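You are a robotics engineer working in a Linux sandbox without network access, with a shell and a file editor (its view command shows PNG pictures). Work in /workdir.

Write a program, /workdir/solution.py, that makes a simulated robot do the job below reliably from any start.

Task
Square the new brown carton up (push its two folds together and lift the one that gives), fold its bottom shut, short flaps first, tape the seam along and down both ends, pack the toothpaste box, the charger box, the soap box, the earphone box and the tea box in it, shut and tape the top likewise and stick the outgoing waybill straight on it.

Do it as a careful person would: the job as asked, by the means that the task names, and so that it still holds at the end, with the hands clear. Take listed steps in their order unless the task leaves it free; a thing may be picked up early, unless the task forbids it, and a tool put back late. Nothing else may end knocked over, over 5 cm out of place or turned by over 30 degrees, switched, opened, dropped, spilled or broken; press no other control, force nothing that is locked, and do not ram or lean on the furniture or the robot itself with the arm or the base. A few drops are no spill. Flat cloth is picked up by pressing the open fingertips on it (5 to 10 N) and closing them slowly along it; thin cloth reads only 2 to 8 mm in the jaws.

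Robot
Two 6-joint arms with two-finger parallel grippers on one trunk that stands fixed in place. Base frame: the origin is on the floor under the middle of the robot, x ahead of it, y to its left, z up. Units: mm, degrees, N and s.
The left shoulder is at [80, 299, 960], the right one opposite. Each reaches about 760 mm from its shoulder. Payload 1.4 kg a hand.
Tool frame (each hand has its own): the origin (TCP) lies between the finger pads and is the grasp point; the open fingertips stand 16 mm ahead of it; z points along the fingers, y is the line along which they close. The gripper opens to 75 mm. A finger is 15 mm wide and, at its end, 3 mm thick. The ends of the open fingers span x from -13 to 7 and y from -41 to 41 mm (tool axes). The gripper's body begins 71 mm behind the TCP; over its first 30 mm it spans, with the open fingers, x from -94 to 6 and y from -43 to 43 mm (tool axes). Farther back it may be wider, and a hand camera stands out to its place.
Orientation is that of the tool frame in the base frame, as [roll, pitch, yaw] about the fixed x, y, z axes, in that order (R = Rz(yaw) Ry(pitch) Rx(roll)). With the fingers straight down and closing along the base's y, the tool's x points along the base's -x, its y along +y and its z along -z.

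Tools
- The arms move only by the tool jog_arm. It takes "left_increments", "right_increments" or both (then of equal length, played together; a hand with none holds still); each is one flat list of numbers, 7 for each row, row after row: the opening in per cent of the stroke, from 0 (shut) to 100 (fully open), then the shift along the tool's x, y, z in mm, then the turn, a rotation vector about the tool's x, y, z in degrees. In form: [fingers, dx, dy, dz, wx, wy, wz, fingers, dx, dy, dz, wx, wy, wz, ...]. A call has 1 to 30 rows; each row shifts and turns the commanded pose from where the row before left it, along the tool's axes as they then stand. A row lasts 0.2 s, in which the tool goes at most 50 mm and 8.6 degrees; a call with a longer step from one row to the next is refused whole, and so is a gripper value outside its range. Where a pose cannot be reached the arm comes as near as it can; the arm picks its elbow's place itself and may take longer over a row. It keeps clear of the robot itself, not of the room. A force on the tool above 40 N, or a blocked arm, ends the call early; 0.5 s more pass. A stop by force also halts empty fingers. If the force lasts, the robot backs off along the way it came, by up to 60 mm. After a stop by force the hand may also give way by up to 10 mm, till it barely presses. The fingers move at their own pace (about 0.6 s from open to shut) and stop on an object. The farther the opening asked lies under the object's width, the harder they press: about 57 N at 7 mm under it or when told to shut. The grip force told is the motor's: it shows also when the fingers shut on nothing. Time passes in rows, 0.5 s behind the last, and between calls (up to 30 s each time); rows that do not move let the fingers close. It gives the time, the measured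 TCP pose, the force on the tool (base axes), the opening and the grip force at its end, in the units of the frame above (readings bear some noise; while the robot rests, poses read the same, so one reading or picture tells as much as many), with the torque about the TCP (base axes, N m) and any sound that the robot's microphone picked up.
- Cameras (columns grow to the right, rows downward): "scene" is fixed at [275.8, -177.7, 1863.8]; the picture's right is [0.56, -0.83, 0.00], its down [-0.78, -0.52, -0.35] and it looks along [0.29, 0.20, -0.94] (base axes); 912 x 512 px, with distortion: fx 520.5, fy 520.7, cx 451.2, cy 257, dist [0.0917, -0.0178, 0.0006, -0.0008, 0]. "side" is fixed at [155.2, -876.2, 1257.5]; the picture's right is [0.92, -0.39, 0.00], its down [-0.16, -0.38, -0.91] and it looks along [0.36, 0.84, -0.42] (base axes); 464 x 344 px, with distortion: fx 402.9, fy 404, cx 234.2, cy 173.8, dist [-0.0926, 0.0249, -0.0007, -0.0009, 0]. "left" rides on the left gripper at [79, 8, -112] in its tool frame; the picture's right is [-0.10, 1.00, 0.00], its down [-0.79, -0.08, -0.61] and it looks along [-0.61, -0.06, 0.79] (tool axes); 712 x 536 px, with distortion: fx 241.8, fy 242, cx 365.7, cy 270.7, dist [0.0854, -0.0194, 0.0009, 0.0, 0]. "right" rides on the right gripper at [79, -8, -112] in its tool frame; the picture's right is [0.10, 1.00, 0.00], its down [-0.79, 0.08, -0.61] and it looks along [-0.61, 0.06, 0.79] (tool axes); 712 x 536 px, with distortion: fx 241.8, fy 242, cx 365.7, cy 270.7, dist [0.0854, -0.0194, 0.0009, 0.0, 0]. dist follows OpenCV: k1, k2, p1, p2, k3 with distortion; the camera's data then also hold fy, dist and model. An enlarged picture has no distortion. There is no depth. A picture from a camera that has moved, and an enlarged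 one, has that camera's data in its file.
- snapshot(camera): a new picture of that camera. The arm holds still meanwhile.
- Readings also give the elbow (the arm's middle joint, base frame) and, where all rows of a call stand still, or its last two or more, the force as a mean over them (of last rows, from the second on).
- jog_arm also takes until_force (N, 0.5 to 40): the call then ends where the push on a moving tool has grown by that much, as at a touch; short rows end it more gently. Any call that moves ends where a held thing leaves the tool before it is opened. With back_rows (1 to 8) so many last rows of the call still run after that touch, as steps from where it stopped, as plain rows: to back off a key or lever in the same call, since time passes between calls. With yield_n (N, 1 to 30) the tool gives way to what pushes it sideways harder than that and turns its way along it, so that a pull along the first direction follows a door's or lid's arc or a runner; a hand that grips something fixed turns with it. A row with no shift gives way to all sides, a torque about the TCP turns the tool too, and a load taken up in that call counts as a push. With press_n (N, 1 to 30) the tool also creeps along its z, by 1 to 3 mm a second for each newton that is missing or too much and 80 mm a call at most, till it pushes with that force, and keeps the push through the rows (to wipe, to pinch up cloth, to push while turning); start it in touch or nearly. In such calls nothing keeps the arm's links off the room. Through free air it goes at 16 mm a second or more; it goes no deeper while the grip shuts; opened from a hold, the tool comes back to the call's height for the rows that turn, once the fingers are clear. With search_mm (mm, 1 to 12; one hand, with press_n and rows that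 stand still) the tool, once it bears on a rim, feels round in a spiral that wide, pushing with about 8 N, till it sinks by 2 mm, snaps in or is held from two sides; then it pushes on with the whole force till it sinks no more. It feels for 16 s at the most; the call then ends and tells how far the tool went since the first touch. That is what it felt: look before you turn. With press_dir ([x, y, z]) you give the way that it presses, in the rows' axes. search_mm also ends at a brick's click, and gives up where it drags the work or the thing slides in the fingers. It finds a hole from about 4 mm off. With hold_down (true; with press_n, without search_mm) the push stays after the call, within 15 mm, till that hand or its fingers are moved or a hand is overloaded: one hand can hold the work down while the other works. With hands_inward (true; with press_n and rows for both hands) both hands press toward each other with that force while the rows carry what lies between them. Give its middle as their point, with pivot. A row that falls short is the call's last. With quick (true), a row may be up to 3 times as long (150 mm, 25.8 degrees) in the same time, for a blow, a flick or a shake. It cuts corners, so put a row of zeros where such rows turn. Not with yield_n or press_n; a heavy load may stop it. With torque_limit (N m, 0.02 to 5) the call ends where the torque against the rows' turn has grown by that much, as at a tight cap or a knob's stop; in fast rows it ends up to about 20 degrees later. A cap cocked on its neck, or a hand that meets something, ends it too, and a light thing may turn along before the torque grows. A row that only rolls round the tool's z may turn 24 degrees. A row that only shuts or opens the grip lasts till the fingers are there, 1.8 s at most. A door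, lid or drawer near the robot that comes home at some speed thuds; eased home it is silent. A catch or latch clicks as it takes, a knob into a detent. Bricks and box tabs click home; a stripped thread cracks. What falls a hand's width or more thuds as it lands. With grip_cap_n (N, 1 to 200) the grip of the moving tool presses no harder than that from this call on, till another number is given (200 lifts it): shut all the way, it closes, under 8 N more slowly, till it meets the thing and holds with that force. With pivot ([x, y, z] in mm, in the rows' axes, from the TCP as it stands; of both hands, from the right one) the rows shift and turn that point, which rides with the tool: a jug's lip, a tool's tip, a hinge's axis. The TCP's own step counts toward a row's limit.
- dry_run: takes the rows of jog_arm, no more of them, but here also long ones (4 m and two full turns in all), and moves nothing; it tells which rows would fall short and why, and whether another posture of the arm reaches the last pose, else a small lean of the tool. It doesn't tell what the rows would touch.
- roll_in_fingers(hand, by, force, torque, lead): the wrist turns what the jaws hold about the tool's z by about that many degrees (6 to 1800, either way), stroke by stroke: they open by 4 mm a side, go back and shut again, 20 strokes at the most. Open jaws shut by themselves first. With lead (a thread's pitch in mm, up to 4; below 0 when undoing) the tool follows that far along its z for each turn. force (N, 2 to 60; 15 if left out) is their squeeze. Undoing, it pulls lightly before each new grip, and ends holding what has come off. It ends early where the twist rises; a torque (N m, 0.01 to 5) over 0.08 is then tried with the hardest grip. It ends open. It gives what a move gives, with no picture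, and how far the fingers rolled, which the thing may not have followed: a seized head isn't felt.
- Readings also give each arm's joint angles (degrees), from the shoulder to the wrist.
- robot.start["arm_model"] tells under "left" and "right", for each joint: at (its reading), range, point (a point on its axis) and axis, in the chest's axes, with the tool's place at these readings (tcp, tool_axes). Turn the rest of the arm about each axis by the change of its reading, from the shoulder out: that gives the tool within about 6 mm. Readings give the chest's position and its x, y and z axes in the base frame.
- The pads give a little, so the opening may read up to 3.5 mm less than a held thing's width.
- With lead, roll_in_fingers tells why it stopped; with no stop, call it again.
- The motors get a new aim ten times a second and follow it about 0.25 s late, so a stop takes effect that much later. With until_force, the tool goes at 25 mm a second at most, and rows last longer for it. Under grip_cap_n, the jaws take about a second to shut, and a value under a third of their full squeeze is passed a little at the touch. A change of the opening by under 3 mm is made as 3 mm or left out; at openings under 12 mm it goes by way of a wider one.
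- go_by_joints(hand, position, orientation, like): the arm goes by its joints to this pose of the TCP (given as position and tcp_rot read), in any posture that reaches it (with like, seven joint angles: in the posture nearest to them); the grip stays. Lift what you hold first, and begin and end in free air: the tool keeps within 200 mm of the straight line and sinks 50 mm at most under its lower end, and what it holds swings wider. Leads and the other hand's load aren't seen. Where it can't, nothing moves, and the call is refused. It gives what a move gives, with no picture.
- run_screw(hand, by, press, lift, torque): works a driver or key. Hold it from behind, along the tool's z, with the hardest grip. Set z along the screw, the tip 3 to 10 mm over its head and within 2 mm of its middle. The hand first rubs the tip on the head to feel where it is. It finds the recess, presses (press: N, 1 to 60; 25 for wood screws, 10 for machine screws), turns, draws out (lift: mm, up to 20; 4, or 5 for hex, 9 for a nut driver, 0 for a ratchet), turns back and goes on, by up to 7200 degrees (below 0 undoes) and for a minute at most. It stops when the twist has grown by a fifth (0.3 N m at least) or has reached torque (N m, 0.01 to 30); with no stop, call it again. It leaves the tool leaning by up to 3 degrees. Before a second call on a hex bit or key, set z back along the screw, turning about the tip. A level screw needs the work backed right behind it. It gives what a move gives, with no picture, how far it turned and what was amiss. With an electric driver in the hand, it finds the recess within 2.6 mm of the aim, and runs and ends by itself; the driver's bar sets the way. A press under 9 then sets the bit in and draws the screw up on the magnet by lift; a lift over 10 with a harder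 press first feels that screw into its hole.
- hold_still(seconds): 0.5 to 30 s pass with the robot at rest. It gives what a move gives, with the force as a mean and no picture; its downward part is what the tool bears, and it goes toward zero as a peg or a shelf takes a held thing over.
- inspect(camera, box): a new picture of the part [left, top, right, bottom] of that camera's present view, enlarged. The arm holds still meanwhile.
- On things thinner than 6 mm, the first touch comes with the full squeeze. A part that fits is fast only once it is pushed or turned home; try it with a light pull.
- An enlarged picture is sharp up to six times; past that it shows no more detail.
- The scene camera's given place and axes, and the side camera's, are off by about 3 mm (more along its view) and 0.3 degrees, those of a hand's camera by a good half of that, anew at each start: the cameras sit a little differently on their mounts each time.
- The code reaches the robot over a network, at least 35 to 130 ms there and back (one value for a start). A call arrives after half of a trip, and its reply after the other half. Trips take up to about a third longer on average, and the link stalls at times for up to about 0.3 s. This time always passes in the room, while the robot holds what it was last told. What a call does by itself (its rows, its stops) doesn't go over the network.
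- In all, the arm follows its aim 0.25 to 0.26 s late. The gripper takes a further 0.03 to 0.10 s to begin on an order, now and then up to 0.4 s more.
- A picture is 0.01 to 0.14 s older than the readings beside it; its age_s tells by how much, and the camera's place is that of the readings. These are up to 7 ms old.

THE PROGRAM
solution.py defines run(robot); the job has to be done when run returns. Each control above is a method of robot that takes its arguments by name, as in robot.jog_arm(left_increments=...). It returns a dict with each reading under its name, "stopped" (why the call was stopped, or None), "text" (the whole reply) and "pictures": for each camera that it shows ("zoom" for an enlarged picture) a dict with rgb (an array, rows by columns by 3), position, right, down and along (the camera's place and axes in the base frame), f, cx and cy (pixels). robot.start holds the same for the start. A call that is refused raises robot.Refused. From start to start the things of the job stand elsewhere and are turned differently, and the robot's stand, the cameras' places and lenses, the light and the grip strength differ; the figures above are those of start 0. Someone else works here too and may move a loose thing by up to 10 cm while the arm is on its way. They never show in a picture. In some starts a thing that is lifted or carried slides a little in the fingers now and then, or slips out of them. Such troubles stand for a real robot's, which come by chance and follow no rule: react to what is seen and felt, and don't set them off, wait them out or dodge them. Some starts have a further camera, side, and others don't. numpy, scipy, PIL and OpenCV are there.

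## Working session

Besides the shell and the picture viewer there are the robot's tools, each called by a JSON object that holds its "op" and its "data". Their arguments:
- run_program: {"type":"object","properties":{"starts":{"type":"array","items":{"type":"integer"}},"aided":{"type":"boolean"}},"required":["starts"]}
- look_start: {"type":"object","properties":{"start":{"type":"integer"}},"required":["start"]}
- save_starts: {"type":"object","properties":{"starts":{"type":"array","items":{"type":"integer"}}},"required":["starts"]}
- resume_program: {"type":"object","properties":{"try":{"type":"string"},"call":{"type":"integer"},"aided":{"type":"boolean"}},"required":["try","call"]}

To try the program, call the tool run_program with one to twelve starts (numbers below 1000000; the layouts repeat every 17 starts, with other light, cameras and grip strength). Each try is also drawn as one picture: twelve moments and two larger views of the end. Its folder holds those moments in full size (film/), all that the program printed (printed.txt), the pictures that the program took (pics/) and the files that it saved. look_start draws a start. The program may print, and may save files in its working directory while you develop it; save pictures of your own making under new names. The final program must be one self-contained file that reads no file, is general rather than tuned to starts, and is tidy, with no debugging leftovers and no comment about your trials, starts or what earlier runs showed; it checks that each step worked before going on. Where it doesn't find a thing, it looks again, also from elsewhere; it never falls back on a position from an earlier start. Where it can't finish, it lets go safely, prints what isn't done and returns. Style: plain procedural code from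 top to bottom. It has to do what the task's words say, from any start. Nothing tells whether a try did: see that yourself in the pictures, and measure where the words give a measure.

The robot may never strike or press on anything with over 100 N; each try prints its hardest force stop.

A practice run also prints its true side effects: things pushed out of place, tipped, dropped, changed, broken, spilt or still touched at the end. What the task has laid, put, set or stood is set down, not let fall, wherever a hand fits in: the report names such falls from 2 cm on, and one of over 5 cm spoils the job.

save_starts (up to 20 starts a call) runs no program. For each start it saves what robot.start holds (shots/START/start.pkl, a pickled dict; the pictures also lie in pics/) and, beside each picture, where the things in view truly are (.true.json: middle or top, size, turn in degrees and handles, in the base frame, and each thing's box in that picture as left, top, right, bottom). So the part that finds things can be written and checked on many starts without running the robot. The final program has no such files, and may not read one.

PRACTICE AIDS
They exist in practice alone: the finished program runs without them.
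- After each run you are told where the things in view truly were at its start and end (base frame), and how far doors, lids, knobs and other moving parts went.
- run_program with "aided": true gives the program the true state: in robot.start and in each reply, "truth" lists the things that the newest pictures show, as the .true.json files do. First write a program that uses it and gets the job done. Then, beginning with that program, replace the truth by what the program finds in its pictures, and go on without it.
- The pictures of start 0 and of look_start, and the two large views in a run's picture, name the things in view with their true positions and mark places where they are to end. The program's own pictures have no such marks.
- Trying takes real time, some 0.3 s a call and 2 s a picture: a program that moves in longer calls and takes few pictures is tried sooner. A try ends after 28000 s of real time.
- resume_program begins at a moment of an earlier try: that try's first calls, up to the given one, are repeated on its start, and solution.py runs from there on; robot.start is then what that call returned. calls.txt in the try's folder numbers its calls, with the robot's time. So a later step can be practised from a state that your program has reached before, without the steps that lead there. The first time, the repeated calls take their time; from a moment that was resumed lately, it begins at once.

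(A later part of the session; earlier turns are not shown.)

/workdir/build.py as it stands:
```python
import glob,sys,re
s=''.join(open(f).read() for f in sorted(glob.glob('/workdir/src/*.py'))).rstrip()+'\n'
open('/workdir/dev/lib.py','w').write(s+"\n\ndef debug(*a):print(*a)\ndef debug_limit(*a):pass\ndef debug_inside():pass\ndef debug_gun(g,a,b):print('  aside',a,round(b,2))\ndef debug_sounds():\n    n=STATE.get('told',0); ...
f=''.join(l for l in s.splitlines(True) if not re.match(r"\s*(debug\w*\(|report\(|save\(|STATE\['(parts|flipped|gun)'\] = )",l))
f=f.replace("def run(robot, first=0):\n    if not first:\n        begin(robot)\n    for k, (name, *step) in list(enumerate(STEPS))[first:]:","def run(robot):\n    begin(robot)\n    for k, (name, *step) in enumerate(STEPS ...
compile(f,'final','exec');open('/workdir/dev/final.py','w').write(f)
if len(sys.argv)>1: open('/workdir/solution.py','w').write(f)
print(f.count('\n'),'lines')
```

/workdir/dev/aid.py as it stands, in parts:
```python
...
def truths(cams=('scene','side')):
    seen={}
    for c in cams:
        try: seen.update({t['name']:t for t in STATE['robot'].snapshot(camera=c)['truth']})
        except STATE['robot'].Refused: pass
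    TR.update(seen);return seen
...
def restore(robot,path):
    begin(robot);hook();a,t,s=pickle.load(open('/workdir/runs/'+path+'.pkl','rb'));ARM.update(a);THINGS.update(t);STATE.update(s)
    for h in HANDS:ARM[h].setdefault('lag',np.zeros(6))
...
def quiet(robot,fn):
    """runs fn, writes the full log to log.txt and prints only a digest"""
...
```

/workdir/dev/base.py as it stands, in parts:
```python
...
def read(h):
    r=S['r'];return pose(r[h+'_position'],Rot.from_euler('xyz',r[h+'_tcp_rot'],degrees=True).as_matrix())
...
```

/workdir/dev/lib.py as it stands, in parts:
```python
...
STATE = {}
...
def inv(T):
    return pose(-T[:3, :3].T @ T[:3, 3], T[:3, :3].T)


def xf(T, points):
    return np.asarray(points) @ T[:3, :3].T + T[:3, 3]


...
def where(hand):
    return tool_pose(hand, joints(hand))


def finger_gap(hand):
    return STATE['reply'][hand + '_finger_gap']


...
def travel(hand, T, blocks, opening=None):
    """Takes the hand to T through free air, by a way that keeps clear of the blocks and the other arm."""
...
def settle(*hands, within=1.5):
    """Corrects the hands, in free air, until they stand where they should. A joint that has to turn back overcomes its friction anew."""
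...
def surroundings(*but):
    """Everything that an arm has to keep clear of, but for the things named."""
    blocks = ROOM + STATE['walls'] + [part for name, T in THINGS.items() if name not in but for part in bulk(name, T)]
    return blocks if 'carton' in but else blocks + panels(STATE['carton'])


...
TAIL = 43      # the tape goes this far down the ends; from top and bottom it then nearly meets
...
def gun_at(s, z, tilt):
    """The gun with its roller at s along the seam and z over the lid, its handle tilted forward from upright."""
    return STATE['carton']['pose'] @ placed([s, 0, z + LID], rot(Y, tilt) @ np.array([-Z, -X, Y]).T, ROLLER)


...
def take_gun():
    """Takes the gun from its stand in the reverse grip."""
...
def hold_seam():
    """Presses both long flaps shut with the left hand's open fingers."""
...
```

```bash
cd /workdir && cat src/k_pack.py; for r in 131_start99 131_start98 131_start104 131_start101; do echo == $r; grep -n -B8 -A2 "again lower" runs/$r/log.txt | cut -c1-150 | head -40; done
```

```text
# ---------------------------------------------------------------- packing

# Where each box goes: along the carton, across it, and how high above its floor. The left short flap keeps room to be bent in.
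SLOTS = {'toothpaste box': (-20, -37, 0), 'charger box': (7, 31, 0), 'soap box': (-65, 31, 0),
         'earphone box': (-56, 34, 30), 'tea box': (-20, -33, 34)}
PACKING_LEAN = 12


def box_grip(name, along, slant, spin, roll=0):
    """Across a box, in its frame. Rolled fingers go as deep as the table lets the lower one."""
    height = SHAPES[name][0]['size'][2]
    return placed([along, 0, max(height - 27 + abs(slant) / 3, 3 + 35 * abs(sin(roll)) + 8 * abs(sin(slant)))],
                  rot(X, roll) @ rot(Y, -slant) @ lean(spin=spin), TIP)


def in_slot(name):
    """The box as it is set down in the carton, leaning towards the middle, where the hand has room."""
    s, y, z = SLOTS[name]
    lift = SHAPES[name][0]['size'][1] / 2 * sin(PACKING_LEAN)
    return STATE['carton']['pose'] @ pose([s, y, z + lift - HALF_HEIGHT[0]], rot(X, PACKING_LEAN * np.sign(y)))


def packing_grips(name):
    """The grips on a box, and how much room each leaves the hand in the carton."""
    length, width, _ = SHAPES[name][0]['size']
    grips = np.array([box_grip(name, along, slant, spin) for along in np.linspace(-1, 1, 11) * min(length / 2 - (5.5 if SLOTS[name][0] > 0 else 9), 32)
                      for slant in np.arange(-22.5, 23, 2.5) for spin in (0, 180)])
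    ways = [[in_slot(name) @ grip, shift(z=25) @ in_slot(name) @ grip] for grip in grips]
    return grips, rate('left', ways, ROOM + panels(STATE['carton'])[:8], width + 8) - np.abs(grips[:, 0, 3]) / 20


def taking(name, T, grips):
    """How well the left hand gets at a box that lies at T with each of these grips, from either end."""
    return np.array([rate('left', [[end @ grip, lifted('left', 60, end @ grip)] for grip in grips], surroundings(name), 75)
                     for end in (T, end_for_end(T))])


def best_of(what, name, grips, scores):
    """The best grip on a box; the box's known pose is turned end for end where that suits it."""
    both = overall(taking(name, THINGS[name], grips), scores)
    end, k = choose(what, list(np.ndindex(both.shape)), both.ravel())
    THINGS[name] = end_for_end(THINGS[name]) if end else THINGS[name]
    return grips[k]


def drag_nearer(name, grips):
    """Presses on a box that the fingers cannot get round, and drags it to where they can."""
    find_thing(name, 'left')
    T = THINGS[name]
    top = xf(T, [0, 0, SHAPES[name][0]['size'][2]])
    away = heading(top - JOINTS['left'][0][0])
    others = [part for other, at in THINGS.items() if other != name for part in bulk(other, at)] + [footprint(STATE['carton'])]
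    moves = [pose(-far * rot(Z, away + aside) @ X) for far in (45, 80) for aside in range(-180, 180, 24)]
    move = choose('drag a box', moves, [40 + overall(taking(name, move @ T, grips[::3]).max(), 10 + apart(
        bulk(name, move @ T) + bulk(name, blend(T, move @ T, 0.5)), others)) for move in moves])
    presses = [placed(top, lean(away + aside, tilt, spin), TIP) for aside in (-20, 0, 20) for tilt in range(0, 71, 10) for spin in (-90, 0, 90)]
    press = choose('press on a box', presses, overall(rate('left', [[shift(z=25) @ P, P, move @ P] for P in presses], surroundings(name), 0))
                   - [4 * P[2, 2] for P in presses])
    travel('left', shift(z=25) @ press, surroundings(), 0)
    settle('left')
    follow(6, left=(shift(z=-8) @ press, -5 * Z))
    press = shift(z=min(off_aim('left')[2] - 8, 6)) @ press
    follow(8, left=[(press, -5 * Z), (move @ press, 2.5 * unit(move[:3, 3]) - 5 * Z), move @ press, lifted('left', 30, move @ press)])
    THINGS[name] = move @ T
    find_thing(name, 'left')


def bring_near(name):
    """Moves a box that lies awkwardly to a free place from which it can be packed."""
    options = [(slant, spin, roll) for slant in range(-60, 61, 10) for spin in (0, 180) for roll in range(-12, 13, 4)]
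    grips = np.array([box_grip(name, 0, *option) for option in options])
    for _ in range(3):
        if taking(name, THINGS[name], grips).max() < 4:
            drag_nearer(name, grips)
    grip = pick('left', name, lambda: best_of('fetch a box', name, grips, [12 - abs(roll) / 3 - abs(slant) / 30 for slant, _, roll in options]))
    slant, spin, roll = options[int(np.argmin(np.abs(grips - grip).sum((1, 2))))]
    level = box_grip(name, 0, slant, spin, roll / 2)
    grips, scores = packing_grips(name)
    places = [pose([x, y, TABLE], rot(Z, yaw)) for x in range(int(STATE['front']) + 45, 581, 25)
              for y in range(220, int(STATE['left']) - 55, 25) for yaw in range(0, 360, 30)]
    fits = rate('left', [[T @ level, lifted('left', 60, T @ level), T @ grips[np.argmax(scores)]] for T in places], surroundings(), 75)
    for k in np.flatnonzero(fits > -2):
        blocks = bulk(name, places[k])
        edge = corners(blocks)[..., 0].min() - STATE['front']
        fits[k] = overall(fits[k], room_for(blocks) - 12, apart(blocks, working_room() + [footprint(STATE['carton'])]), edge)
    put('left', name, choose('put a box down', places, fits), level)
    park('left')


def clear_room():
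    for name in BOXES:
        if apart(bulk(name, THINGS[name]), working_room()) < -8:
            bring_near(name)


def way_in(low, gap):
    """Poses, from above the flaps down to this one, that keep the hand and the box clear of the carton."""
    C, way = STATE['carton']['pose'], [low]
    steps = [(tilt, along) for tilt in range(0, 16, 3) for along in range(-18, 19, 6)]
    for rise in (30, 35, 35, 35, 35, 40):
        body = xf(way[-1], [0, 0, -100])
        tries = np.array([placed(body + C[:3, :3] @ [along, 0, rise], rot(C[:3, 1], tilt) @ way[-1][:3, :3], [0, 0, -100]) for tilt, along in steps])
        scores = np.minimum(rate('left', tries[:, None], ROOM + panels(STATE['carton'])[:8], gap, ARM['left']['held']), 16)
        way.append(choose('enter the carton', tries, scores - [tilt / 6 + abs(along) / 12 for tilt, along in steps]))
    return way[::-1]


def lower_in(way):
    """Lowers the held box along its way. When it or the hand comes to rest on something too high, tries again a little aside."""
    stations, start = [blend(A, B, t) for A, B in zip(way, way[1:]) for t in (0, 0.5)] + way[-1:], 1
    for k, aside in enumerate((0 * X, 7 * X, -7 * X, 6 * Y, -6 * Y, 0 * X)):
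        poses = list(pose(STATE['carton']['pose'][:3, :3] @ aside) @ stations)
        for n in range(start, len(poses)):
            follow(9 if n < 11 else 6, 4, left=poses[n])
            if off_aim('left')[2] > (10 if n < 9 else 12 + 6 * k):
                break
            if n in (2, 4, 8, 10) and off_aim('left')[2] < 12:
                settle('left', within=2.5)
        else:
            report('in')
            return poses[::2]
        report('stuck')
        debug('again lower', n)
        relax('left')
        start = max(n - 6, 0)
        follow(10, 4, left=poses[start:n + 1][::-1])
    return fail('a box does not go into the carton')


def shove_on(y):
    """Pushes the box that has just been set down on to the left, where the hand has no room to bring it.

    It slides only if its far end already lies on the left bottom flap, whose edge makes a step in the floor.
    """
    way = [STATE['carton']['pose'] @ placed([s, y, z - HALF_HEIGHT[0]], rot(X, 14) @ rot(Y, -slant) @ lean(spin=180), TIP)
           for s, z, slant in ((-32, 54, -14), (-58, 52, -27), (-58, 18, -27), (-42, 18, -18), (-26, 18, -9))]
    follow(8, 4, left=way[0])
    follow(8, 4, {'left': 33}, left=way[1])
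    settle('left', within=2.5)
    follow(8, 4, left=way[2:])
    trim('left', gain=0.7, turning=False)
    follow(left=way[-1])
    report('shoved')
    relax('left')
    follow(8, 4, left=[way[3], way[0]])


def pack_box(name):
    if name not in THINGS:
        return
    true_up(40)
    grips, scores = packing_grips(name)
    find_thing(name, 'left')
    if np.minimum(taking(name, THINGS[name], grips), scores).max() < min(8, scores.max() - 2):
        bring_near(name)
    grip = pick('left', name, lambda: best_of('pack a box', name, grips, scores))
    gap = SHAPES[name][0]['size'][1] + 9
    way = way_in(in_slot(name) @ grip, gap)
    travel('left', way[0], surroundings())
    settle('left')
    report('above')
    way = lower_in(way)
    let_go('left', gap / 0.75)
    if name == 'charger box':
        shove_on(SLOTS[name][1])
    follow(10, 4, left=way[-2 - (name == 'charger box')::-1])
    report('out')
    withdraw()
    debug_inside()
== 131_start99
218-  near toothpaste box 0.63 [0. 0.] -1
219-pack a box 10 (0, 81)
220-  near toothpaste box 0.5 [-1. -2.] 1
221-  alike 0.98 1261.0
222-  alike 0.93 1179.0
223-  gap 39.5 [ 0.1 -0.9  0.2]
224-above th 91.8 [406 -51 802] az 142 xz -0 Z [  0   0 100] fl [1 0 1 2] [-2  2  1] [-5  1 -2] give 9 2
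225-stuck th 91.8 [406 -51 803] az 142 xz 0 Z [  0   0 100] fl [1 0 1 2] [ 2 -2 14] [-5  1 -2] give 14 1
226:again lower 12
227-in th 91.8 [405 -51 803] az 142 xz 0 Z [  0   0 100] fl [1 0 1 2] [ 2 -2 14] [-5  1 -2] give 14 1
228-out th 91.8 [405 -50 803] az 142 xz -0 Z [  0   0 100] fl [0 0 1 1] [ 2  3 -8] [-5  1 -2] give 13 1
--
258-  near soap box 0.68 [ 0. -1.] 1
259-pack a box 8 (1, 347)
260-  near soap box 0.69 [-1.  2.] 1
261-  alike 0.95 248.0
262-  alike 0.86 137.0
263-  gap 51.5 [ 0.6 -0.3 -0.5]
264-above th 91.8 [405 -50 803] az 142 xz -0 Z [  0   0 100] fl [0 0 1 1] [0 0 2] [-7  2 -2] give 8 2
265-stuck th 91.8 [404 -50 802] az 142 xz -0 Z [  0   0 100] fl [0 0 1 1] [ 1 -4 14] [-7  2 -2] give 7 2
266:again lower 2
267-stuck th 91.8 [405 -50 803] az 142 xz 1 Z [  0   0 100] fl [0 0 1 1] [ 9 -7 29] [-7  2 -2] give 51 2
268:again lower 12
269-in th 91.8 [408 -54 803] az 142 xz 1 Z [  1   0 100] fl [ 0 -1  1  1] [ 2 -3  7] [-7  2 -2] give 12 2
270-out th 91.8 [408 -54 802] az 142 xz -0 Z [  0   0 100] fl [ 0 -1  1  1] [ 2  2 -8] [-7  2 -2] give 12 2
== 131_start98
280-  near earphone box 0.58 [0. 0.] 0
281-pack a box 9 (1, 309)
282-  near earphone box 0.6 [-0. -3.] 0
283-  alike 0.97 196.0
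284-  alike 0.92 151.0
285-  gap 48.0 [-0.  -1.3 -0.5]
286-above th 91.2 [401 -49 802] az 139 xz -0 Z [  0   0 100] fl [1 0 1 1] [1 0 4] [-2  0  2] give 2 4
287-stuck th 91.2 [400 -49 803] az 139 xz -0 Z [  0   0 100] fl [1 0 1 1] [ 6 -5 12] [-2  0  2] give 3 4
288:again lower 4
289-in th 91.2 [401 -49 803] az 139 xz 1 Z [  0   0 100] fl [1 0 1 1] [ 2 -3  6] [-2  0  2] give 21 4
290-out th 91.2 [400 -49 802] az 139 xz 0 Z [  0   0 100] fl [-2  0  0  1] [ 3 -3  1] [-2  0  2] give 10 4
== 131_start104
304-  near tea box 0.63 [0. 1.] 0
305-pack a box 10 (1, 123)
306-  near tea box 0.65 [-0.  4.] 0
307-  alike 0.97 338.0
308-  alike 0.94 271.0
309-  gap 48.2 [-0.9  0.1 -3.1]
310-above th 91.0 [418 -45 803] az 140 xz -0 Z [  0   0 100] fl [ 1 -2  1  0] [-2  2 -2] [-7  1 -1] give 5 2
311-stuck th 91.0 [418 -44 803] az 140 xz -0 Z [  0   0 100] fl [ 1 -2  1  0] [ 1 -3 13] [-7  1 -1] give 8 2
312:again lower 7
313-in th 91.0 [418 -44 803] az 140 xz 0 Z [  1   0 100] fl [ 1 -2  1  0] [ 0  1 -1] [-7  1 -1] give 6 2
314-out th 91.0 [418 -44 802] az 140 xz -0 Z [  0   0 100] fl [-1 -2  1  0] [ 1  0 -4] [-7  1 -1] give 11 2
== 131_start101
282-  near toothpaste box 0.54 [-0.  2.] 1
283-pack a box 7 (1, 121)
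284-  near toothpaste box 0.48 [-2. -4.] 0
285-  alike 0.96 1289.0
286-  alike 0.91 1082.0
287-  gap 39.4 [-3.2  3.2 -0.6]
288-above th 91.6 [415 -36 803] az 141 xz 0 Z [  0   0 100] fl [1 0 1 0] [0 1 0] [-1  0 -1] give 3 4
289-stuck th 91.6 [415 -36 803] az 141 xz -0 Z [  0   0 100] fl [1 0 1 0] [ 2 -2 10] [-1  0 -1] give 6 4
290:again lower 6
291-in th 91.6 [415 -36 804] az 142 xz 0 Z [  0   0 100] fl [1 0 1 0] [ 2 -1  3] [-2  0 -1] give 8 4
292-out th 91.6 [414 -35 803] az 141 xz 0 Z [  0   0 100] fl [0 0 1 0] [ 2 -1 -3] [-2  0 -1] give 14 3
```

```bash
cd /workdir && for r in 131_start95 131_start103 131_start101; do echo == $r; sed -n '/^STEP 8/,/^STEP 9/p' runs/$r/log.txt | cut -c1-190 | head -64; done; echo; grep -h "aside" runs/12[0-9]_start*/log.txt runs/13[01]_start*/log.txt | awk '{print $2,$3}' | sort -k2 -n | awk '{printf "%s/%s ", $1,$2}' | head -c 3000
```

```text
== 131_start95
STEP 8 tape the bottom
  near gun 0.63 [-0.  2.] 0
hold the gun 27 0
  near gun 0.55 [1. 2.] 0
  alike 0.91 790.0
  alike 0.92 619.0
  gap 21.7 [ 0.4  0.2 -0.4]
hold the seam 71 45
  outline 160 1.0
held th 87.8 [399 -57 875] az 145 xz 0 Z [  0   0 100] fl [90 91 90 90] [-10   7  -7] [ -5   0 -10] give 121 39
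saved gun at 582.9
  aside -30 0.09 | seen y -30 true roll -37 roller -62
  roll [-150.   -2.  -42.] 0
  roll [-144.   -1.  -39.] 0
  roll [-125.    1.  -43.] 0
  roll [-122.    0.  -44.] 0
  roll [-120.    1.  -43.] 0
  roll [-117.   -0.  -43.] 0
again: the tape does not stick
cut short: 33 ["left hand out of reach, approached as far as the arm can: row 1 (row 1: the arm can't take that pose from this posture; short by 0.0 mm and 5.0 degrees)"]
  found [323.  54.] 168.1 84.7 [90. 90. 90. 90.  0.  0.  0.  0.] 0.84
rest th 87.4 [320  58 876] az 169 xz 0 Z [  0   0 100] fl [90 91 53 53] [-3  0  0] [0 1 0] give 2 5
  near gun 0.62 [ 3. -6.] 0
hold the gun -6 0
again: no room to hold the gun
  found [322.  54.] 168.1 84.5 [90. 90. 90. 90.  0.  0.  0.  0.] 0.88
rest th 87.4 [320  58 876] az 169 xz -0 Z [  0   0 100] fl [90 91 53 53] [-3  0  0] [-2  0 -2] give 2 4
  near gun 0.63 [-0.  0.] 0
hold the gun -6 0
again: no room to hold the gun
  found [322.  54.] 168.2 85.1 [90. 90. 90. 90.  0.  0.  0.  0.] 0.86
rest th 87.4 [320  58 876] az 169 xz -0 Z [  0   0 100] fl [90 91 53 53] [-4  0 -1] [-1  0  0] give 2 4
  near gun 0.63 [ 0. -0.] 0
hold the gun -7 0
again: no room to hold the gun
Stopped: no room to hold the gun. Not done: tape the bottom; lay the carton on its side; stand it on its bottom; pack the toothpaste box; pack the charger box; pack the soap box; pack the ea
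== 131_start103
STEP 8 tape the bottom
  near gun 0.6 [-3.  2.] -1
hold the gun 18 0
  near gun 0.63 [3. 2.] 0
  alike 0.94 645.0
  alike 0.9 531.0
  gap 30.4 [ 2.1  0.6 -0.6]
cut short: 5 stopped in row 1 (right hand): the force on the tool passed its limit at 40 N (the readings are from after the stop); the commanded pose is now the measured one
again: stopped in row 1 (right hand): the force on the tool passed its limit at 40 N (the readings are from after the stop); the commanded pose is now the measured one
  found [392. -59.] 147.9 88.7 [90. 90. 53. 53.  0.  0.  0.  0.] 0.99
rest th 89.4 [386 -58 875] az 148 xz 0 Z [  0   0 100] fl [91 90 53 53] [-2  1  1] [0 0 1] give 2 3
  near gun 0.57 [-4.  5.] -4
hold the gun 18 0
  near gun 0.64 [4. 3.] 0
  alike 0.91 669.0
  alike 0.92 527.0
  gap 22.6 [7.4 4.6 6.4]
hold the seam 71 45
  outline 160 0.81
held th 88.7 [385 -59 875] az 149 xz 0 Z [  0   0 100] fl [91 91 90 90] [-8  5 -7] [-2 -3 -9] give 116 32
saved gun at 564.3
  aside 10 0.04 | seen y 8 true roll -25 roller -54
  roll [-150.   -0.  -42.] 0
  roll [-141.   -1.  -40.] 0
  roll [-128.    1.  -43.] 0
  roll [-125.    1.  -43.] 0
  roll [-122.    1.  -43.] 0
  roll [-120.    0.  -44.] 0
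again: the tape does not stick
again: no clear way for the right arm
  found [421. -41.] 137.4 112.1 [90. 90. 90. 90.  0.  0.  0.  0.] 0.32
  found [358.  16.] -171.8 88.1 [90. 90. 90. 90.  0.  0.  0.  0.] 0.74
rest th 87.4 [295 186 876] az -173 xz 0 Z [  0   0 100] fl [91 90 53 52] [ 1 -1  0] [ 0 -2  1] give 4 3
  near gun 0.61 [16.  8.] -8
hold the gun 0 1
again: the right arm cannot reach [ 373. -353.  860.]
Stopped: the right arm cannot reach [ 373. -353.  860.]. Not done: tape the bottom; lay the carton on its side; stand it on its bottom; pack the toothpaste box; pack the charger box; pack th
== 131_start101
STEP 8 tape the bottom
  near gun 0.55 [-3. -6.] 0
hold the gun 35 0
  near gun 0.49 [2. 2.] 0
  alike 0.93 851.0
  alike 0.89 558.0
  gap 22.0 [4.6 2.3 3.4]
hold the seam 71 45
  outline 160 0.94
held th 88.3 [410 -45 875] az 146 xz 0 Z [  0   0 100] fl [91 90 90 89] [-7  9 -8] [2 2 2] give 113 22
saved gun at 548.8
  aside -23 0.21 | seen y -24 true roll -11 roller -27
  roll [-157.   -2.  -40.] 0
  roll [-144.   -0.  -40.] 0
  roll [-125.    2.  -40.] 0  rip
  roll [-122.    1.  -43.] 0
  roll [-122.    1.  -34.] 0  rip
  roll [-123.   -0.  -18.] 0  rip
  roll [-122.    0.    0.] 0
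  roll [-110.   -2.   11.] 0
  roll [-98.   2.  12.] 2
  roll [-96.   2.  11.] 3  rip
  roll [-95.   1.  10.] 4
  roll [-83.   1.  10.] 8  rip
  roll [-57.   1.   9.] 12  rip
  roll [-32.   2.   9.] 17  rip
first part th 88.3 [410 -46 875] az 146 xz 0 Z [  0   0 100] fl [91 91 90 90] [-7  7 -8] [-2 -1  0] give 115 39
hold the lid 45 713
  aside 19 0.13 | seen y 21 true roll 13 roller -5
  roll [-5.  1.  9.] 25  rip
  roll [19. -2.  9.] 31  rip
  aside 21 0.09 | seen y 19 true roll 11 roller -8
  roll [43. -0.  9.] 37  rip
  roll [67. -0.  9.] 43  rip
  aside 23 0.18 | seen y 23 true roll 11 roller -6
  roll [84.  8.  8.] 49  rip
second part th 88.3 [410 -45 875] az 146 xz 0 Z [  0   0 100] fl [91 91 90 90] [1 1 0] [  5 -13  -1] give 70 24
saved edge at 600.3
  roll [128.  -4.  -7.] 52
  roll [126.  -7.  -2.] 52
  roll [133.  -5.   6.] 54
  roll [142.  -5.  -5.] 54
  roll [140.  -2. -19.] 54
  roll [130.  -1. -20.] 54
  roll [126.  -1. -18.] 54
  roll [123.  -0. -17.] 54
  roll [123.  -4. -26.] 54
  roll [123.  -3. -36.] 54
  roll [123.  -4. -42.] 54
far wall th 88.3 [410 -45 875] az 146 xz 0 Z [  0   0 100] fl [91 90 90 90] [-1  1  0] [2 3 3] give 79 30
  roll [131.  -2. -40.] 54
  roll [150.   3. -43.] 45
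  roll [184.   3. -23.] 35  snap
  roll [199.   3.   6.] 30
  roll [201.   4.  41.] 30
cut th 88.3 [410 -46 875] az 146 xz 0 Z [  0   0 100] fl [91 90 90 90] [ 0 -2  3] [-2 -3 -9] give 8 46
again: the tape does not run from end to end
  found [412. -52.] 146.0 87.6 [90. 90. 90. 90.  0.  0.  0.  0.] 0.98
rest th 88.3 [409 -46 875] az 146 xz 0 Z [  1   0 100] fl [91 90 90 90] [-4 -1 -2] [ 0  0 -1] give 3 5
  near gun 0.6 [13. -6.] -1
hold the gun 34 0
  near gun 0.48 [2. 1.] 0
  alike 0.91 664.0
  alike 0.87 542.0

10/0.04 20/0.04 16/0.08 -30/0.09 2/0.09 21/0.09 25/0.09 26/0.09 19/0.1 4/0.1 26/0.11 -26/0.12 22/0.12 4/0.12 -1/0.13 -2/0.13 -2/0.13 0/0.13 1/0.13 19/0.13 -1/0.14 -1/0.14 0/0.14 0/0.14 1/0.14 5/0.14 5/0.14 -1/0.15 -2/0.15 -2/0.15 0/0.15 2/0.15 4/0.15 4/0.15 6/0.15 -2/0.16 0/0.16 0/0.16 1/0.16 3/0.16 -1/0.17 -37/0.17 0/0.17 1/0.17 1/0.17 1/0.17 1/0.17 5/0.17 -1/0.18 -2/0.18 1/0.18 1/0.18 1/0.18 2/0.18 2/0.18 23/0.18 -1/0.19 -27/0.19 -3/0.19 0/0.19 0/0.19 0/0.19 0/0.19 0/0.19 2/0.19 2/0.19 -30/0.2 0/0.2 1/0.2 1/0.2 1/0.2 15/0.2 -23/0.21 4/0.21 -2/0.22 -3/0.22 0/0.22 3/0.22 5/0.22 5/0.22 -1/0.23 -1/0.23 -3/0.23 -4/0.23 0/0.23 1/0.23 -1/0.24 -2/0.24 -3/0.24 0/0.24 0/0.24 1/0.24 4/0.24 -1/0.25 -2/0.25 -3/0.25 0/0.25 1/0.25 1/0.25 1/0.25 2/0.25 -1/0.26 -2/0.26 0/0.26 1/0.26 1/0.26 1/0.26 1/0.26 -1/0.27 -2/0.27 -3/0.27 0/0.27 1/0.27 -1/0.28 -21/0.28 0/0.28 1/0.28 -1/0.29 -2/0.29 0/0.29 0/0.3 1/0.32 0/0.33 1/0.34 -1/0.35 0/0.35 0/0.36 0/0.36 3/0.36 -10/0.37 0/0.37 0/0.37 1/0.37 -1/0.38 0/0.38 5/0.38 -2/0.39 0/0.39 0/0.39 2/0.39 -12/0.4 0/0.4 1/0.4 1/0.4 2/0.4 -2/0.41 -6/0.41 -9/0.41 0/0.41 6/0.41 -1/0.42 -1/0.42 -4/0.42 1/0.42 3/0.42 3/0.42 5/0.42 -3/0.43 -5/0.43 0/0.43 0/0.43 -4/0.44 0/0.44 0/0.44 2/0.44 5/0.44 1/0.45 -1/0.46 5/0.46 -2/0.47 -3/0.47 -4/0.48 2/0.48 4/0.48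 -1/0.5 3/0.5 -7/0.51 1/0.51 3/0.51 4/0.54 6/0.54 5/0.56 
```

```bash
cd /workdir && for f in runs/1[0-3][0-9]_start*/log.txt; do awk -v f=$f '/^STEP/{s=$2} /saved gun/{g=1;next} g&&/aside/{split(f,a,"/"); printf "%s s%s %s %s true %s\n", a[2], s, $2,$3,$NF; g=0}' $f; done | awk '$4<0.24 || $3>8 || $3<-8' | head -60; for f in runs/1[0-3][0-9]_start*/log.txt; do grep -c "saved gun" $f; done | awk '{s+=$1} END{print s}'
```

```text
118_start52 s8 2 0.05 true -60
118_start52 s8 -7 0.23 true -13
118_start54 s8 -9 0.32 true -16
118_start56 s8 -22 0.26 true -30
123_start61 s8 -21 0.28 true -25
123_start61 s19 -3 0.22 true -6
123_start69 s8 -26 0.12 true -31
123_start69 s19 -4 0.23 true -10
123_start75 s8 -9 0.41 true -14
123_start77 s8 -12 0.4 true -20
123_start77 s19 -10 0.37 true -19
129_start82 s8 -3 0.23 true -8
129_start82 s19 0 0.23 true -9
129_start84 s8 -30 0.2 true -34
129_start84 s19 -3 0.19 true -7
131_start101 s8 -23 0.21 true -27
131_start101 s8 -27 0.19 true -33
131_start103 s8 10 0.04 true -54
131_start95 s8 -30 0.09 true -62
90
```

```bash
cd /workdir && cat dev/aid.py | cut -c1-220; cat full.py
```

```text
from lib import *
import lib, pickle, time
from PIL import Image
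np.set_printoptions(precision=1,suppress=True,linewidth=170)
ERR16={'left':np.array([0.02,0.13,0.12,-0.37,-0.12,-0.43,-2.,0.09,-0.53]),'right':np.array([0.43,0.36,-0.42,0.25,0.94,-1.0,0.32,0.8,0.])}
TR={}
def truths(cams=('scene','side')):
    seen={}
    for c in cams:
        try: seen.update({t['name']:t for t in STATE['robot'].snapshot(camera=c)['truth']})
        except STATE['robot'].Refused: pass
    TR.update(seen);return seen
def true_carton():
    """in the frame whose z points to the bottom end (or the top, once STATE['flipped']), x towards the left wall"""
    t=truths();n='new brown carton';get=lambda s:t.get((n+' '+s).strip())
    sides=['left','right','back','front']
    P=[get('left wall'),get('right wall'),get('back wall'),get('')]+[get(f'{s} {e} flap') for e in('bottom','top') for s in sides]
    old=STATE.get('true flaps',np.zeros(8));fl=np.array([p['now'] if p else o for p,o in zip(P[4:],old)]);STATE['true flaps']=fl
    th=P[0]['now'] if P[0] else P[1]['now'] if P[1] else 180-P[2]['now'] if P[2] else STATE.get('true corner',90.);STATE['true corner']=th
    # x to the left wall, z to the bottom: y points from the back wall to the front wall
    order=[0,1,3,2];P=[P[4*j+i] for j in range(3) for i in order];fl=fl[[0,1,3,2,4,5,7,6]]
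    C=np.array([b[0] for b in panels(carton(np.eye(4),th,fl))]);k=[i for i,p in enumerate(P) if p]
    A=C[k];B=np.array([P[i]['centre'] for i in k])
    R=Rotation.align_vectors(B-B.mean(0),A-A.mean(0))[0].as_matrix();T=pose(B.mean(0)-R@A.mean(0),R)
    if STATE.get('flipped'):T=T@pose([0,0,0],rot(X,180));th=180-th;fl=fl[[4,5,7,6,0,1,3,2]]
    return carton(T,th,fl)
def report(tag):
    if 'truth' not in STATE['reply']:return print(tag,*[off_aim(h).round().astype(int) for h in HANDS])
    try:b=true_carton()
    except Exception as e:return print(tag,'no truth')
    T=b['pose']
    print(tag,'th',round(b['corner'],1),T[:3,3].round().astype(int),'az %.0f'%heading(T[:3,0]),'xz %.0f'%(100*T[2,0]),'Z',(T[:3,2]*100).round().astype(int),'fl',b['flaps'][:4].round().astype(int),*[off_aim(h).round().ast
    return b
def fake_find():
    b=report('seen');T=b['pose'];az=heading(T[:3,0]);R=rot(Z,-az)@T[:3,:3]
    a=np.degrees(np.arctan2(R[2,1],R[1,1]));STATE['carton']=set_down(b,T[:2,3],rot(Z,az)@rot(X,90*round(a/90)));return STATE['carton']
def hook():
    lib.report=report;lib.save=save;lib.debug_gun=debug_gun;lib.debug_inside=lambda:'truth' in STATE['reply'] and inside()
def debug_gun(grip,a,b):
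    t='-'
    if 'truth' in STATE['reply']:
        C=inv(true_carton()['pose']);g=TR.get('blue tape gun');c,h=xf(C,g['centre'])[1]-1,xf(C,g['handles'][0])[1]
        t='roll %.0f roller %.0f'%(h+(c-h)*1.3,h+(c-h)*2.45)
    print('  aside',a,round(b,2),'| seen y %.0f'%(a+xf(inv(STATE['carton']['pose'])@where('right')@inv(grip),ROLLER)[1]),'true',t)
def save(name='state'):
    STATE.pop('last views',None)
    for v in STATE['whole'].values():v.pop('tint',None)
    pickle.dump((ARM,THINGS,{k:v for k,v in STATE.items() if k not in('robot','reply')}),open(name+'.pkl','wb'));print('saved',name,'at',STATE['reply']['clock'])
def restore(robot,path):
    begin(robot);hook();a,t,s=pickle.load(open('/workdir/runs/'+path+'.pkl','rb'));ARM.update(a);THINGS.update(t);STATE.update(s)
    for h in HANDS:ARM[h].setdefault('lag',np.zeros(6))
def _proj(c,P):
    q=(np.atleast_2d(P)-c['position'])@np.array([c['right'],c['down'],c['along']]).T
    return q[:,:2]/q[:,2:]*c['f']+[c['cx'],c['cy']]
def shots(name,P,r=200,cams=('side',)):
    for cam in cams:
        c=STATE.setdefault('cams',{}).get(cam)
        if c is None:c=STATE['cams'][cam]=STATE['robot'].snapshot(camera=cam)['pictures'][cam]
        u=_proj(c,P)[0];k=r*c['f']/np.linalg.norm(np.array(P)-c['position']);H,W=c['rgb'].shape[:2]
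        p=STATE['robot'].inspect(camera=cam,box=[int(v) for v in(max(0,u[0]-k),max(0,u[1]-k),min(W,u[0]+k),min(H,u[1]+k))])['pictures']['zoom']
        Image.fromarray(p['rgb']).save(f'{name}_{cam}.png')
def check_things():
    tr=truths();o=[]
    for n,T in THINGS.items():
        k={'gun':'blue tape gun','feeder':'outgoing waybill'}.get(n,n);at={'gun':[93.9,16.4,0],'feeder':[-36,0,0]}.get(n,[0,0,0])
        if k in tr:o+=[n[:5],np.r_[(xf(T,at)-tr[k]['centre'])[:2],wrap(heading(T[:,0])-tr[k]['yaw']-90*(n=='feeder'),180)].round().astype(int)]
    print(*o)
def check_gun(grip):
    g=truths(('scene','side','right')).get('blue tape gun');G=where('right')@inv(grip)
    if g:print('   gun true-model (gun axes)',G[:3,:3].T@(g['centre']-xf(G,[93.9,16.4,29])),g.get('tilt'))
def snap(name,cam):
    Image.fromarray(STATE['robot'].snapshot(camera=cam)['pictures'][cam]['rgb']).save(name+'.png')
def ends(tag='',hands=(('left',1),('right',-1))):
    C=STATE['carton']['pose']
    for hand,s in hands:
        target=xf(C,[112*s,0,20])
        turns=[lean(heading(-s*C[:3,0])+o,t,sp) for o in range(-60,61,15) for t in (30,40,50,60,70) for sp in range(-180,180,30)]
        poses=np.array([placed(target-d*R@SIGHT,R,CAMERA_AT) for R in turns for d in (200,240)])
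        sc=rate(hand,poses[:,None],surroundings(),75)
        k=np.argmax(np.minimum(sc,10)+20*((poses[:,:3,:3]@SIGHT)@(-s*C[:3,0])))
        travel(hand,poses[k],surroundings(),100);wait(.6)
        shots(tag+'end',target,110,(hand,));park(hand)
def fix_things(names=None,limit=30):
    tr=truths()
    for n in names or BOXES:
        if n in tr and n in THINGS and np.linalg.norm(THINGS[n][:2,3]-tr[n]['centre'][:2])>limit:
            THINGS[n]=pose([*tr[n]['centre'][:2],TABLE],rot(Z,tr[n]['yaw']));print('fixed',n)
def inside():
    b=true_carton();tr=truths(('scene','left'));C=inv(b['pose'])
    print('inside',*[(n[:3],(xf(C,tr[n]['centre'])+[0,0,47]).round().astype(int).tolist(),round(wrap(tr[n]['yaw']-heading(b['pose'][:3,0]),180)),tr[n].get('tilt')) for n in BOXES if n in tr and n not in THINGS])
def lab(tag,cams=('scene',),hand='right'):
    t=truths(('scene','side','right')).get('outgoing waybill')
    print(tag,t and (t['centre'],t['yaw'],t.get('tilt'),t['foot_top_z']),'gap',finger_gap('right'),off_aim('right').round(1),*debug_sounds())
    shots(tag,t['centre'] if t else xf(where('right'),[0,0,40]),100,cams)
    if hand:shots2(tag,hand,t['centre'] if t else xf(where('right'),[0,0,40]))
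def shots2(tag,hand,P):
    v=look(hand,np.array(P,float),90);Image.fromarray(v['rgb']).save(tag+'_hand.png')
lib.lab=lab

import builtins,io
def quiet(robot,fn):
    """runs fn, writes the full log to log.txt and prints only a digest"""
    hook();f=open('log.txt','w',buffering=1);L=[]
    def pr(*a,**k):
        b=io.StringIO();builtins.print(*a,file=b,**k);t=b.getvalue();f.write(t);L.append(t)
    lib.print=pr;globals()['print']=pr
    import sys
    tf=open('trace.txt','w',buffering=1);send0=lib.send
    def send(tracks,*a,**k):
        ok=None
        try:send0(tracks,*a,**k);ok=True
        finally:note_trace(tracks,ok)
    def note_trace(tracks,ok):
        fr=sys._getframe(2);names=[]
        while fr and len(names)<3:
            if fr.f_code.co_name not in('<lambda>','run'):names.append(fr.f_code.co_name)
            fr=fr.f_back
        r=STATE['reply']
        tf.write('%.1f %s %s\n'%(r['clock'],'<'.join(names),' | '.join('%s at %s off %s give %d F %s gap %.1f'%(h[0],xf(where(h),ARM[h]['point']).round().astype(int),off_aim(h).round().astype(int),np.linalg.norm(ARM[h]['
    lib.send=send
    try:fn()
    except Exception:
        import traceback;pr(traceback.format_exc())
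    finally:
        steps=[l for l in L if l.startswith('STEP')]
        builtins.print(steps[-1].strip() if steps else '','| cuts',sum(l.startswith('cut short') for l in L),'retries',sum(l.startswith('again') for l in L),'|',L[-1].split('Not done')[0][-400:])
import sys; sys.path.insert(0,'/workdir/dev')
from aid import *
def run(robot):
    quiet(robot,lambda:lib.run(robot))
```

```bash
cd /workdir && python build.py >/dev/null; cat > solution.py <<'EOF'
import sys; sys.path.insert(0,'/workdir/dev')
from aid import *
def gun_state(tag,grip):
    g=truths(('scene','side','right')).get('blue tape gun');G=where('right')@inv(grip)
    if not g: return print(tag,'unseen')
    c=xf(inv(G),g['centre']);h=xf(inv(G),g['handles'][0])
    print(tag,'c',c.round(),'h',h.round(),'pivot %.1f'%np.degrees(np.arctan2(c[2]-h[2],c[0]-h[0])),'gx',G[:3,0].round(2).tolist(),'gy',G[:3,1].round(2).tolist(),'TCP',where('right')[:3,3].round(),'gap',finger_gap('right'),STATE['reply']['right_grip_force'],STATE['reply']['right_contact_force'])
def run(robot):
    restore(robot,'131_start95/s8')
    def go():
        grip=take_gun();gun_state('picked',grip)
        hold_seam();gun_state('held',grip)
        s0=lib.send
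        def send(tracks,*a,**k):
            t=tracks['right']
            for i in range(0,len(t),4):
                s0({'right':t[i:i+4]});gun_state('row %d'%i,grip)
        lib.send=send
        travel('right',gun_at(-165,-TAIL,0)@grip,surroundings())
        lib.send=s0
    quiet(robot,go)
EOF
```

```text
(no output)
```

{"op": "resume_program", "data": {"try": "131_start95", "call": 438, "aided": true}}

```text
start 95: the program ran to its end; ended at 593 s after 62 calls; force stops 0; side effects: send carton back bottom is still touched; send carton front bottom is still touched; send gun is still touched; picture: runs/134_start95/film.png
truly, at the start (base frame, mm): new brown carton middle [478.0, 118.0, 752.0], turned -89.0 degrees; toothpaste box middle [331.0, 329.0, 767.0], turned -89.0 degrees; new brown carton inside top [433.0, 118.0, 828.0], turned -89.0 degrees; charger box middle [673.0, 205.0, 767.0], turned 64.0 degrees; soap box middle [715.0, 365.0, 765.0], turned 126.0 degrees; earphone box middle [451.0, 366.0, 764.0], turned -98.0 degrees; tea box middle [541.0, 412.0, 770.0], turned -83.0 degrees; outgoing waybill middle [457.0, -440.0, 825.0], turned -91.0 degrees; new brown carton back bottom flap middle [391.0, -33.0, 761.0], turned to 0.0 degrees (shut 90.0, open 0.0); new brown carton right bottom flap middle [395.0, -68.0, 754.0], turned to -0.0 degrees (shut 90.0, open 0.0); new brown carton left bottom flap middle [392.0, 152.0, 758.0], turned to 0.0 degrees (shut 90.0, open 0.0); new brown carton front bottom flap middle [389.0, 117.0, 752.0], turned to 0.0 degrees (shut 90.0, open 0.0); new brown carton back wall middle [480.0, -31.0, 761.0], turned to 178.0 degrees (shut 90.0, open 0.0); new brown carton right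 wall middle [480.0, -67.0, 754.0], turned to 2.0 degrees (shut 90.0, open 0.0); door lever middle [139.0, 572.0, 1021.0], turned to -0.0 degrees (shut 0.0, open 40.0); new brown carton left wall middle [477.0, 154.0, 758.0], turned to 2.0 degrees (shut 90.0, open 0.0)
truly, at the end (base frame, mm): new brown carton middle [353.0, -118.0, 876.0], turned -35.0 degrees; toothpaste box middle [358.0, 397.0, 767.0], turned 91.0 degrees; new brown carton inside top [398.0, -56.0, 921.0], turned -35.0 degrees; charger box middle [673.0, 205.0, 767.0], turned 64.0 degrees; soap box middle [715.0, 365.0, 765.0], turned 126.0 degrees; earphone box middle [451.0, 366.0, 764.0], turned -98.0 degrees; tea box middle [541.0, 412.0, 770.0], turned -83.0 degrees; outgoing waybill middle [457.0, -440.0, 825.0], turned -91.0 degrees; new brown carton left bottom flap middle [339.0, -16.0, 923.0], turned to 90.4 degrees (shut 90.0, open 0.0); blue tape gun middle [575.0, -178.0, 1015.0], turned 161.0 degrees; new brown carton front bottom flap middle [375.0, -87.0, 927.0], turned to 90.3 degrees (shut 90.0, open 0.0); new brown carton back bottom flap middle [424.0, -27.0, 927.0], turned to 90.3 degrees (shut 90.0, open 0.0); new brown carton left wall middle [308.0, 7.0, 876.0], turned to 87.8 degrees (shut 90.0, open 0.0); new brown carton back wall middle [446.0, 4.0, 876.0], turned to 92.2 degrees (shut 90.0, open 0.0); new brown carton right bottom flap middle [461.0, -99.0, 922.0], turned to 91.3 degrees (shut 90.0, open 0.0); new brown carton left top flap middle [309.0, 7.0, 791.0], turned to 1.1 degrees (shut 90.0, open 0.0)
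truly, parts that move: new brown carton back bottom flap turns from 90 (shut) to 0 (open) degrees: 0 at the start, 0 to 90.3 on the way, 90.3 at the end; new brown carton right bottom flap turns from 90 (shut) to 0 (open) degrees: -0 at the start, -0 to 91.4 on the way, 91.3 at the end; new brown carton left bottom flap turns from 90 (shut) to 0 (open) degrees: 0 at the start, 0 to 90.4 on the way, 90.4 at the end; new brown carton front bottom flap turns from 90 (shut) to 0 (open) degrees: 0 at the start, 0 to 90.3 on the way, 90.3 at the end; new brown carton back wall turns from 90 (shut) to 0 (open) degrees: 178 at the start, 92.1 to 178 on the way, 92.2 at the end; new brown carton right wall turns from 90 (shut) to 0 (open) degrees: 2 at the start, 2 to 87.9 on the way, 87.9 at the end; door lever turns from 0 (shut) to 40 (open) degrees: -0 at the start, -0 to -0 on the way, -0 at the end; new brown carton left wall turns from 90 (shut) to 0 (open) degrees: 2 at the start, 2 to 87.9 on the way, 87.8 at the end
picked c [78. 29. 28.] h [-15.  11.  28.] pivot -0.2 gx [0.33, -0.94, 0.01] gy [0.94, 0.33, 0.02] TCP [ 569. -296.  835.] gap 21.7 58.8 [-0.8, 0.1, -6.1]
held c [79. 29. 28.] h [-14.  11.  28.] pivot -0.3 gx [0.33, -0.94, 0.01] gy [0.94, 0.33, 0.02] TCP [ 570. -296.  837.] gap 21.7 59.2 [2.1, 0.3, -5.8]
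row 0 c [75. 25. 25.] h [-19.   7.  25.] pivot -0.2 gx [0.15, -0.98, -0.12] gy [0.97, 0.12, 0.23] TCP [ 594. -274.  849.] gap 21.7 59.1 [13.3, 1.1, -4.4]
row 4 c [74. 20. 22.] h [-19.   3.  23.] pivot -0.9 gx [0.02, -0.95, -0.3] gy [0.93, -0.1, 0.36] TCP [ 618. -251.  873.] gap 21.7 58.9 [10.8, 1.3, -3.9]
row 8 c [78. 15. 19.] h [-16.  -2.  20.] pivot -0.3 gx [-0.04, -0.85, -0.52] gy [0.85, -0.31, 0.43] TCP [ 637. -225.  909.] gap 21.7 59.5 [10.8, 1.2, -3.7]
row 12 c [83. 12. 18.] h [-11.  -4.  18.] pivot -0.1 gx [-0.07, -0.67, -0.74] gy [0.78, -0.5, 0.38] TCP [ 641. -204.  946.] gap 21.7 58.7 [11.4, 0.2, -3.6]
row 16 c [87. 11. 18.] h [-8. -5. 17.] pivot 0.5 gx [-0.06, -0.43, -0.9] gy [0.74, -0.62, 0.25] TCP [ 631. -192.  988.] gap 21.7 59.1 [7.1, 0.7, -4.1]
row 20 c [91. 13. 19.] h [-3. -3. 18.] pivot 0.3 gx [-0.03, -0.13, -0.99] gy [0.77, -0.63, 0.06] TCP [ 593. -180. 1039.] gap 21.7 59.2 [6.7, -0.3, -4.3]
row 24 c [92. 15. 19.] h [-2. -1. 19.] pivot 0.2 gx [-0.03, 0.01, -1.0] gy [0.81, -0.58, -0.03] TCP [ 561. -174. 1066.] gap 21.7 58.9 [4.2, 0.7, -3.6]
 | cuts 0 retries 0 | held th 87.8 [400 -57 875] az 145 xz 0 Z [  0   0 100] fl [90 91 90 90] [-10   7  -9] [-3  0 -8] give 125 36
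```

```bash
cd /workdir && python - <<'EOF'
s=open('solution.py').read()
a=s.index("        s0=lib.send");b=s.index("    quiet(")
s=s[:a]+'''        s0=lib.send
        def send(tracks,*a,**k):
            t=tracks['right'];print(len(t),'rows');s0(tracks,*a,**k);gun_state('sent',grip)
        lib.send=send
        travel('right',gun_at(-165,-TAIL,0)@grip,surroundings())
        settle('right')
        lib.send=s0
'''+s[b:]
open('solution.py','w').write(s)
EOF
grep -n "lay_tape\|take_gun\|pick<take" runs/131_start95/trace.txt | cut -c1-200 | head -12; ls runs/131_start95/
```

```text
242:558.0 travel<pick<take_gun r at [ 574 -294  847] off [2 0 3] give 6 F [-6 -1  0] gap 56.7
252:572.7 fingers<pick<take_gun r at [ 574 -292  759] off [0 0 0] give 3 F [-4  1  0] gap 21.7
253:574.5 follow<pick<take_gun r at [ 567 -293  818] off [ -7   0 -11] give 40 F [ 0  0 -7] gap 21.7
258:589.0 travel<lay_tape<tape_seam r at [ 522 -156  876] off [-11   1 -11] give 41 F [ 4  0 -2] gap 21.7
259:589.8 settle<lay_tape<tape_seam r at [ 528 -157  880] off [-6  0 -7] give 53 F [ 0  2 -9] gap 21.7
260:590.6 settle<lay_tape<tape_seam r at [ 536 -156  889] off [3 0 2] give 51 F [ 0  1 -7] gap 21.7
261:591.4 settle<lay_tape<tape_seam r at [ 535 -156  889] off [2 0 2] give 48 F [ 2  1 -6] gap 21.7
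262:592.2 settle<lay_tape<tape_seam r at [ 534 -157  889] off [1 0 2] give 47 F [ 1  0 -8] gap 21.7
263:594.1 follow<roll<lay_tape r at [ 522 -146  888] off [1 1 1] give 39 F [ 5  1 -4] gap 21.7 | l at [352 -28 927] off [-11   6  -8] give 121 F [-1  2 20] gap 52.5
264:595.0 follow<roll<lay_tape r at [ 517 -144  891] off [ 4 -2  4] give 35 F [ 6 -1 -4] gap 21.7 | l at [352 -28 927] off [-11   6  -8] give 121 F [-1  1 21] gap 52.5
265:596.0 follow<roll<lay_tape r at [ 500 -134  887] off [-1 -1  0] give 32 F [ 7 -3 -4] gap 21.7 | l at [353 -29 928] off [-10   5  -7] give 117 F [-2  2 20] gap 52.5
266:597.0 follow<roll<lay_tape r at [ 498 -132  886] off [-1  0 -1] give 41 F [ 9 -4 -2] gap 21.7 | l at [354 -28 929] off [-9  6 -6] give 109 F [-3  4 21] gap 52.5
calls.txt
film
film.png
gun.pkl
log.txt
pics
printed.txt
s1.pkl
s2.pkl
s3.pkl
s4.pkl
s5.pkl
s6.pkl
s7.pkl
s8.pkl
solution.py
trace.txt
```

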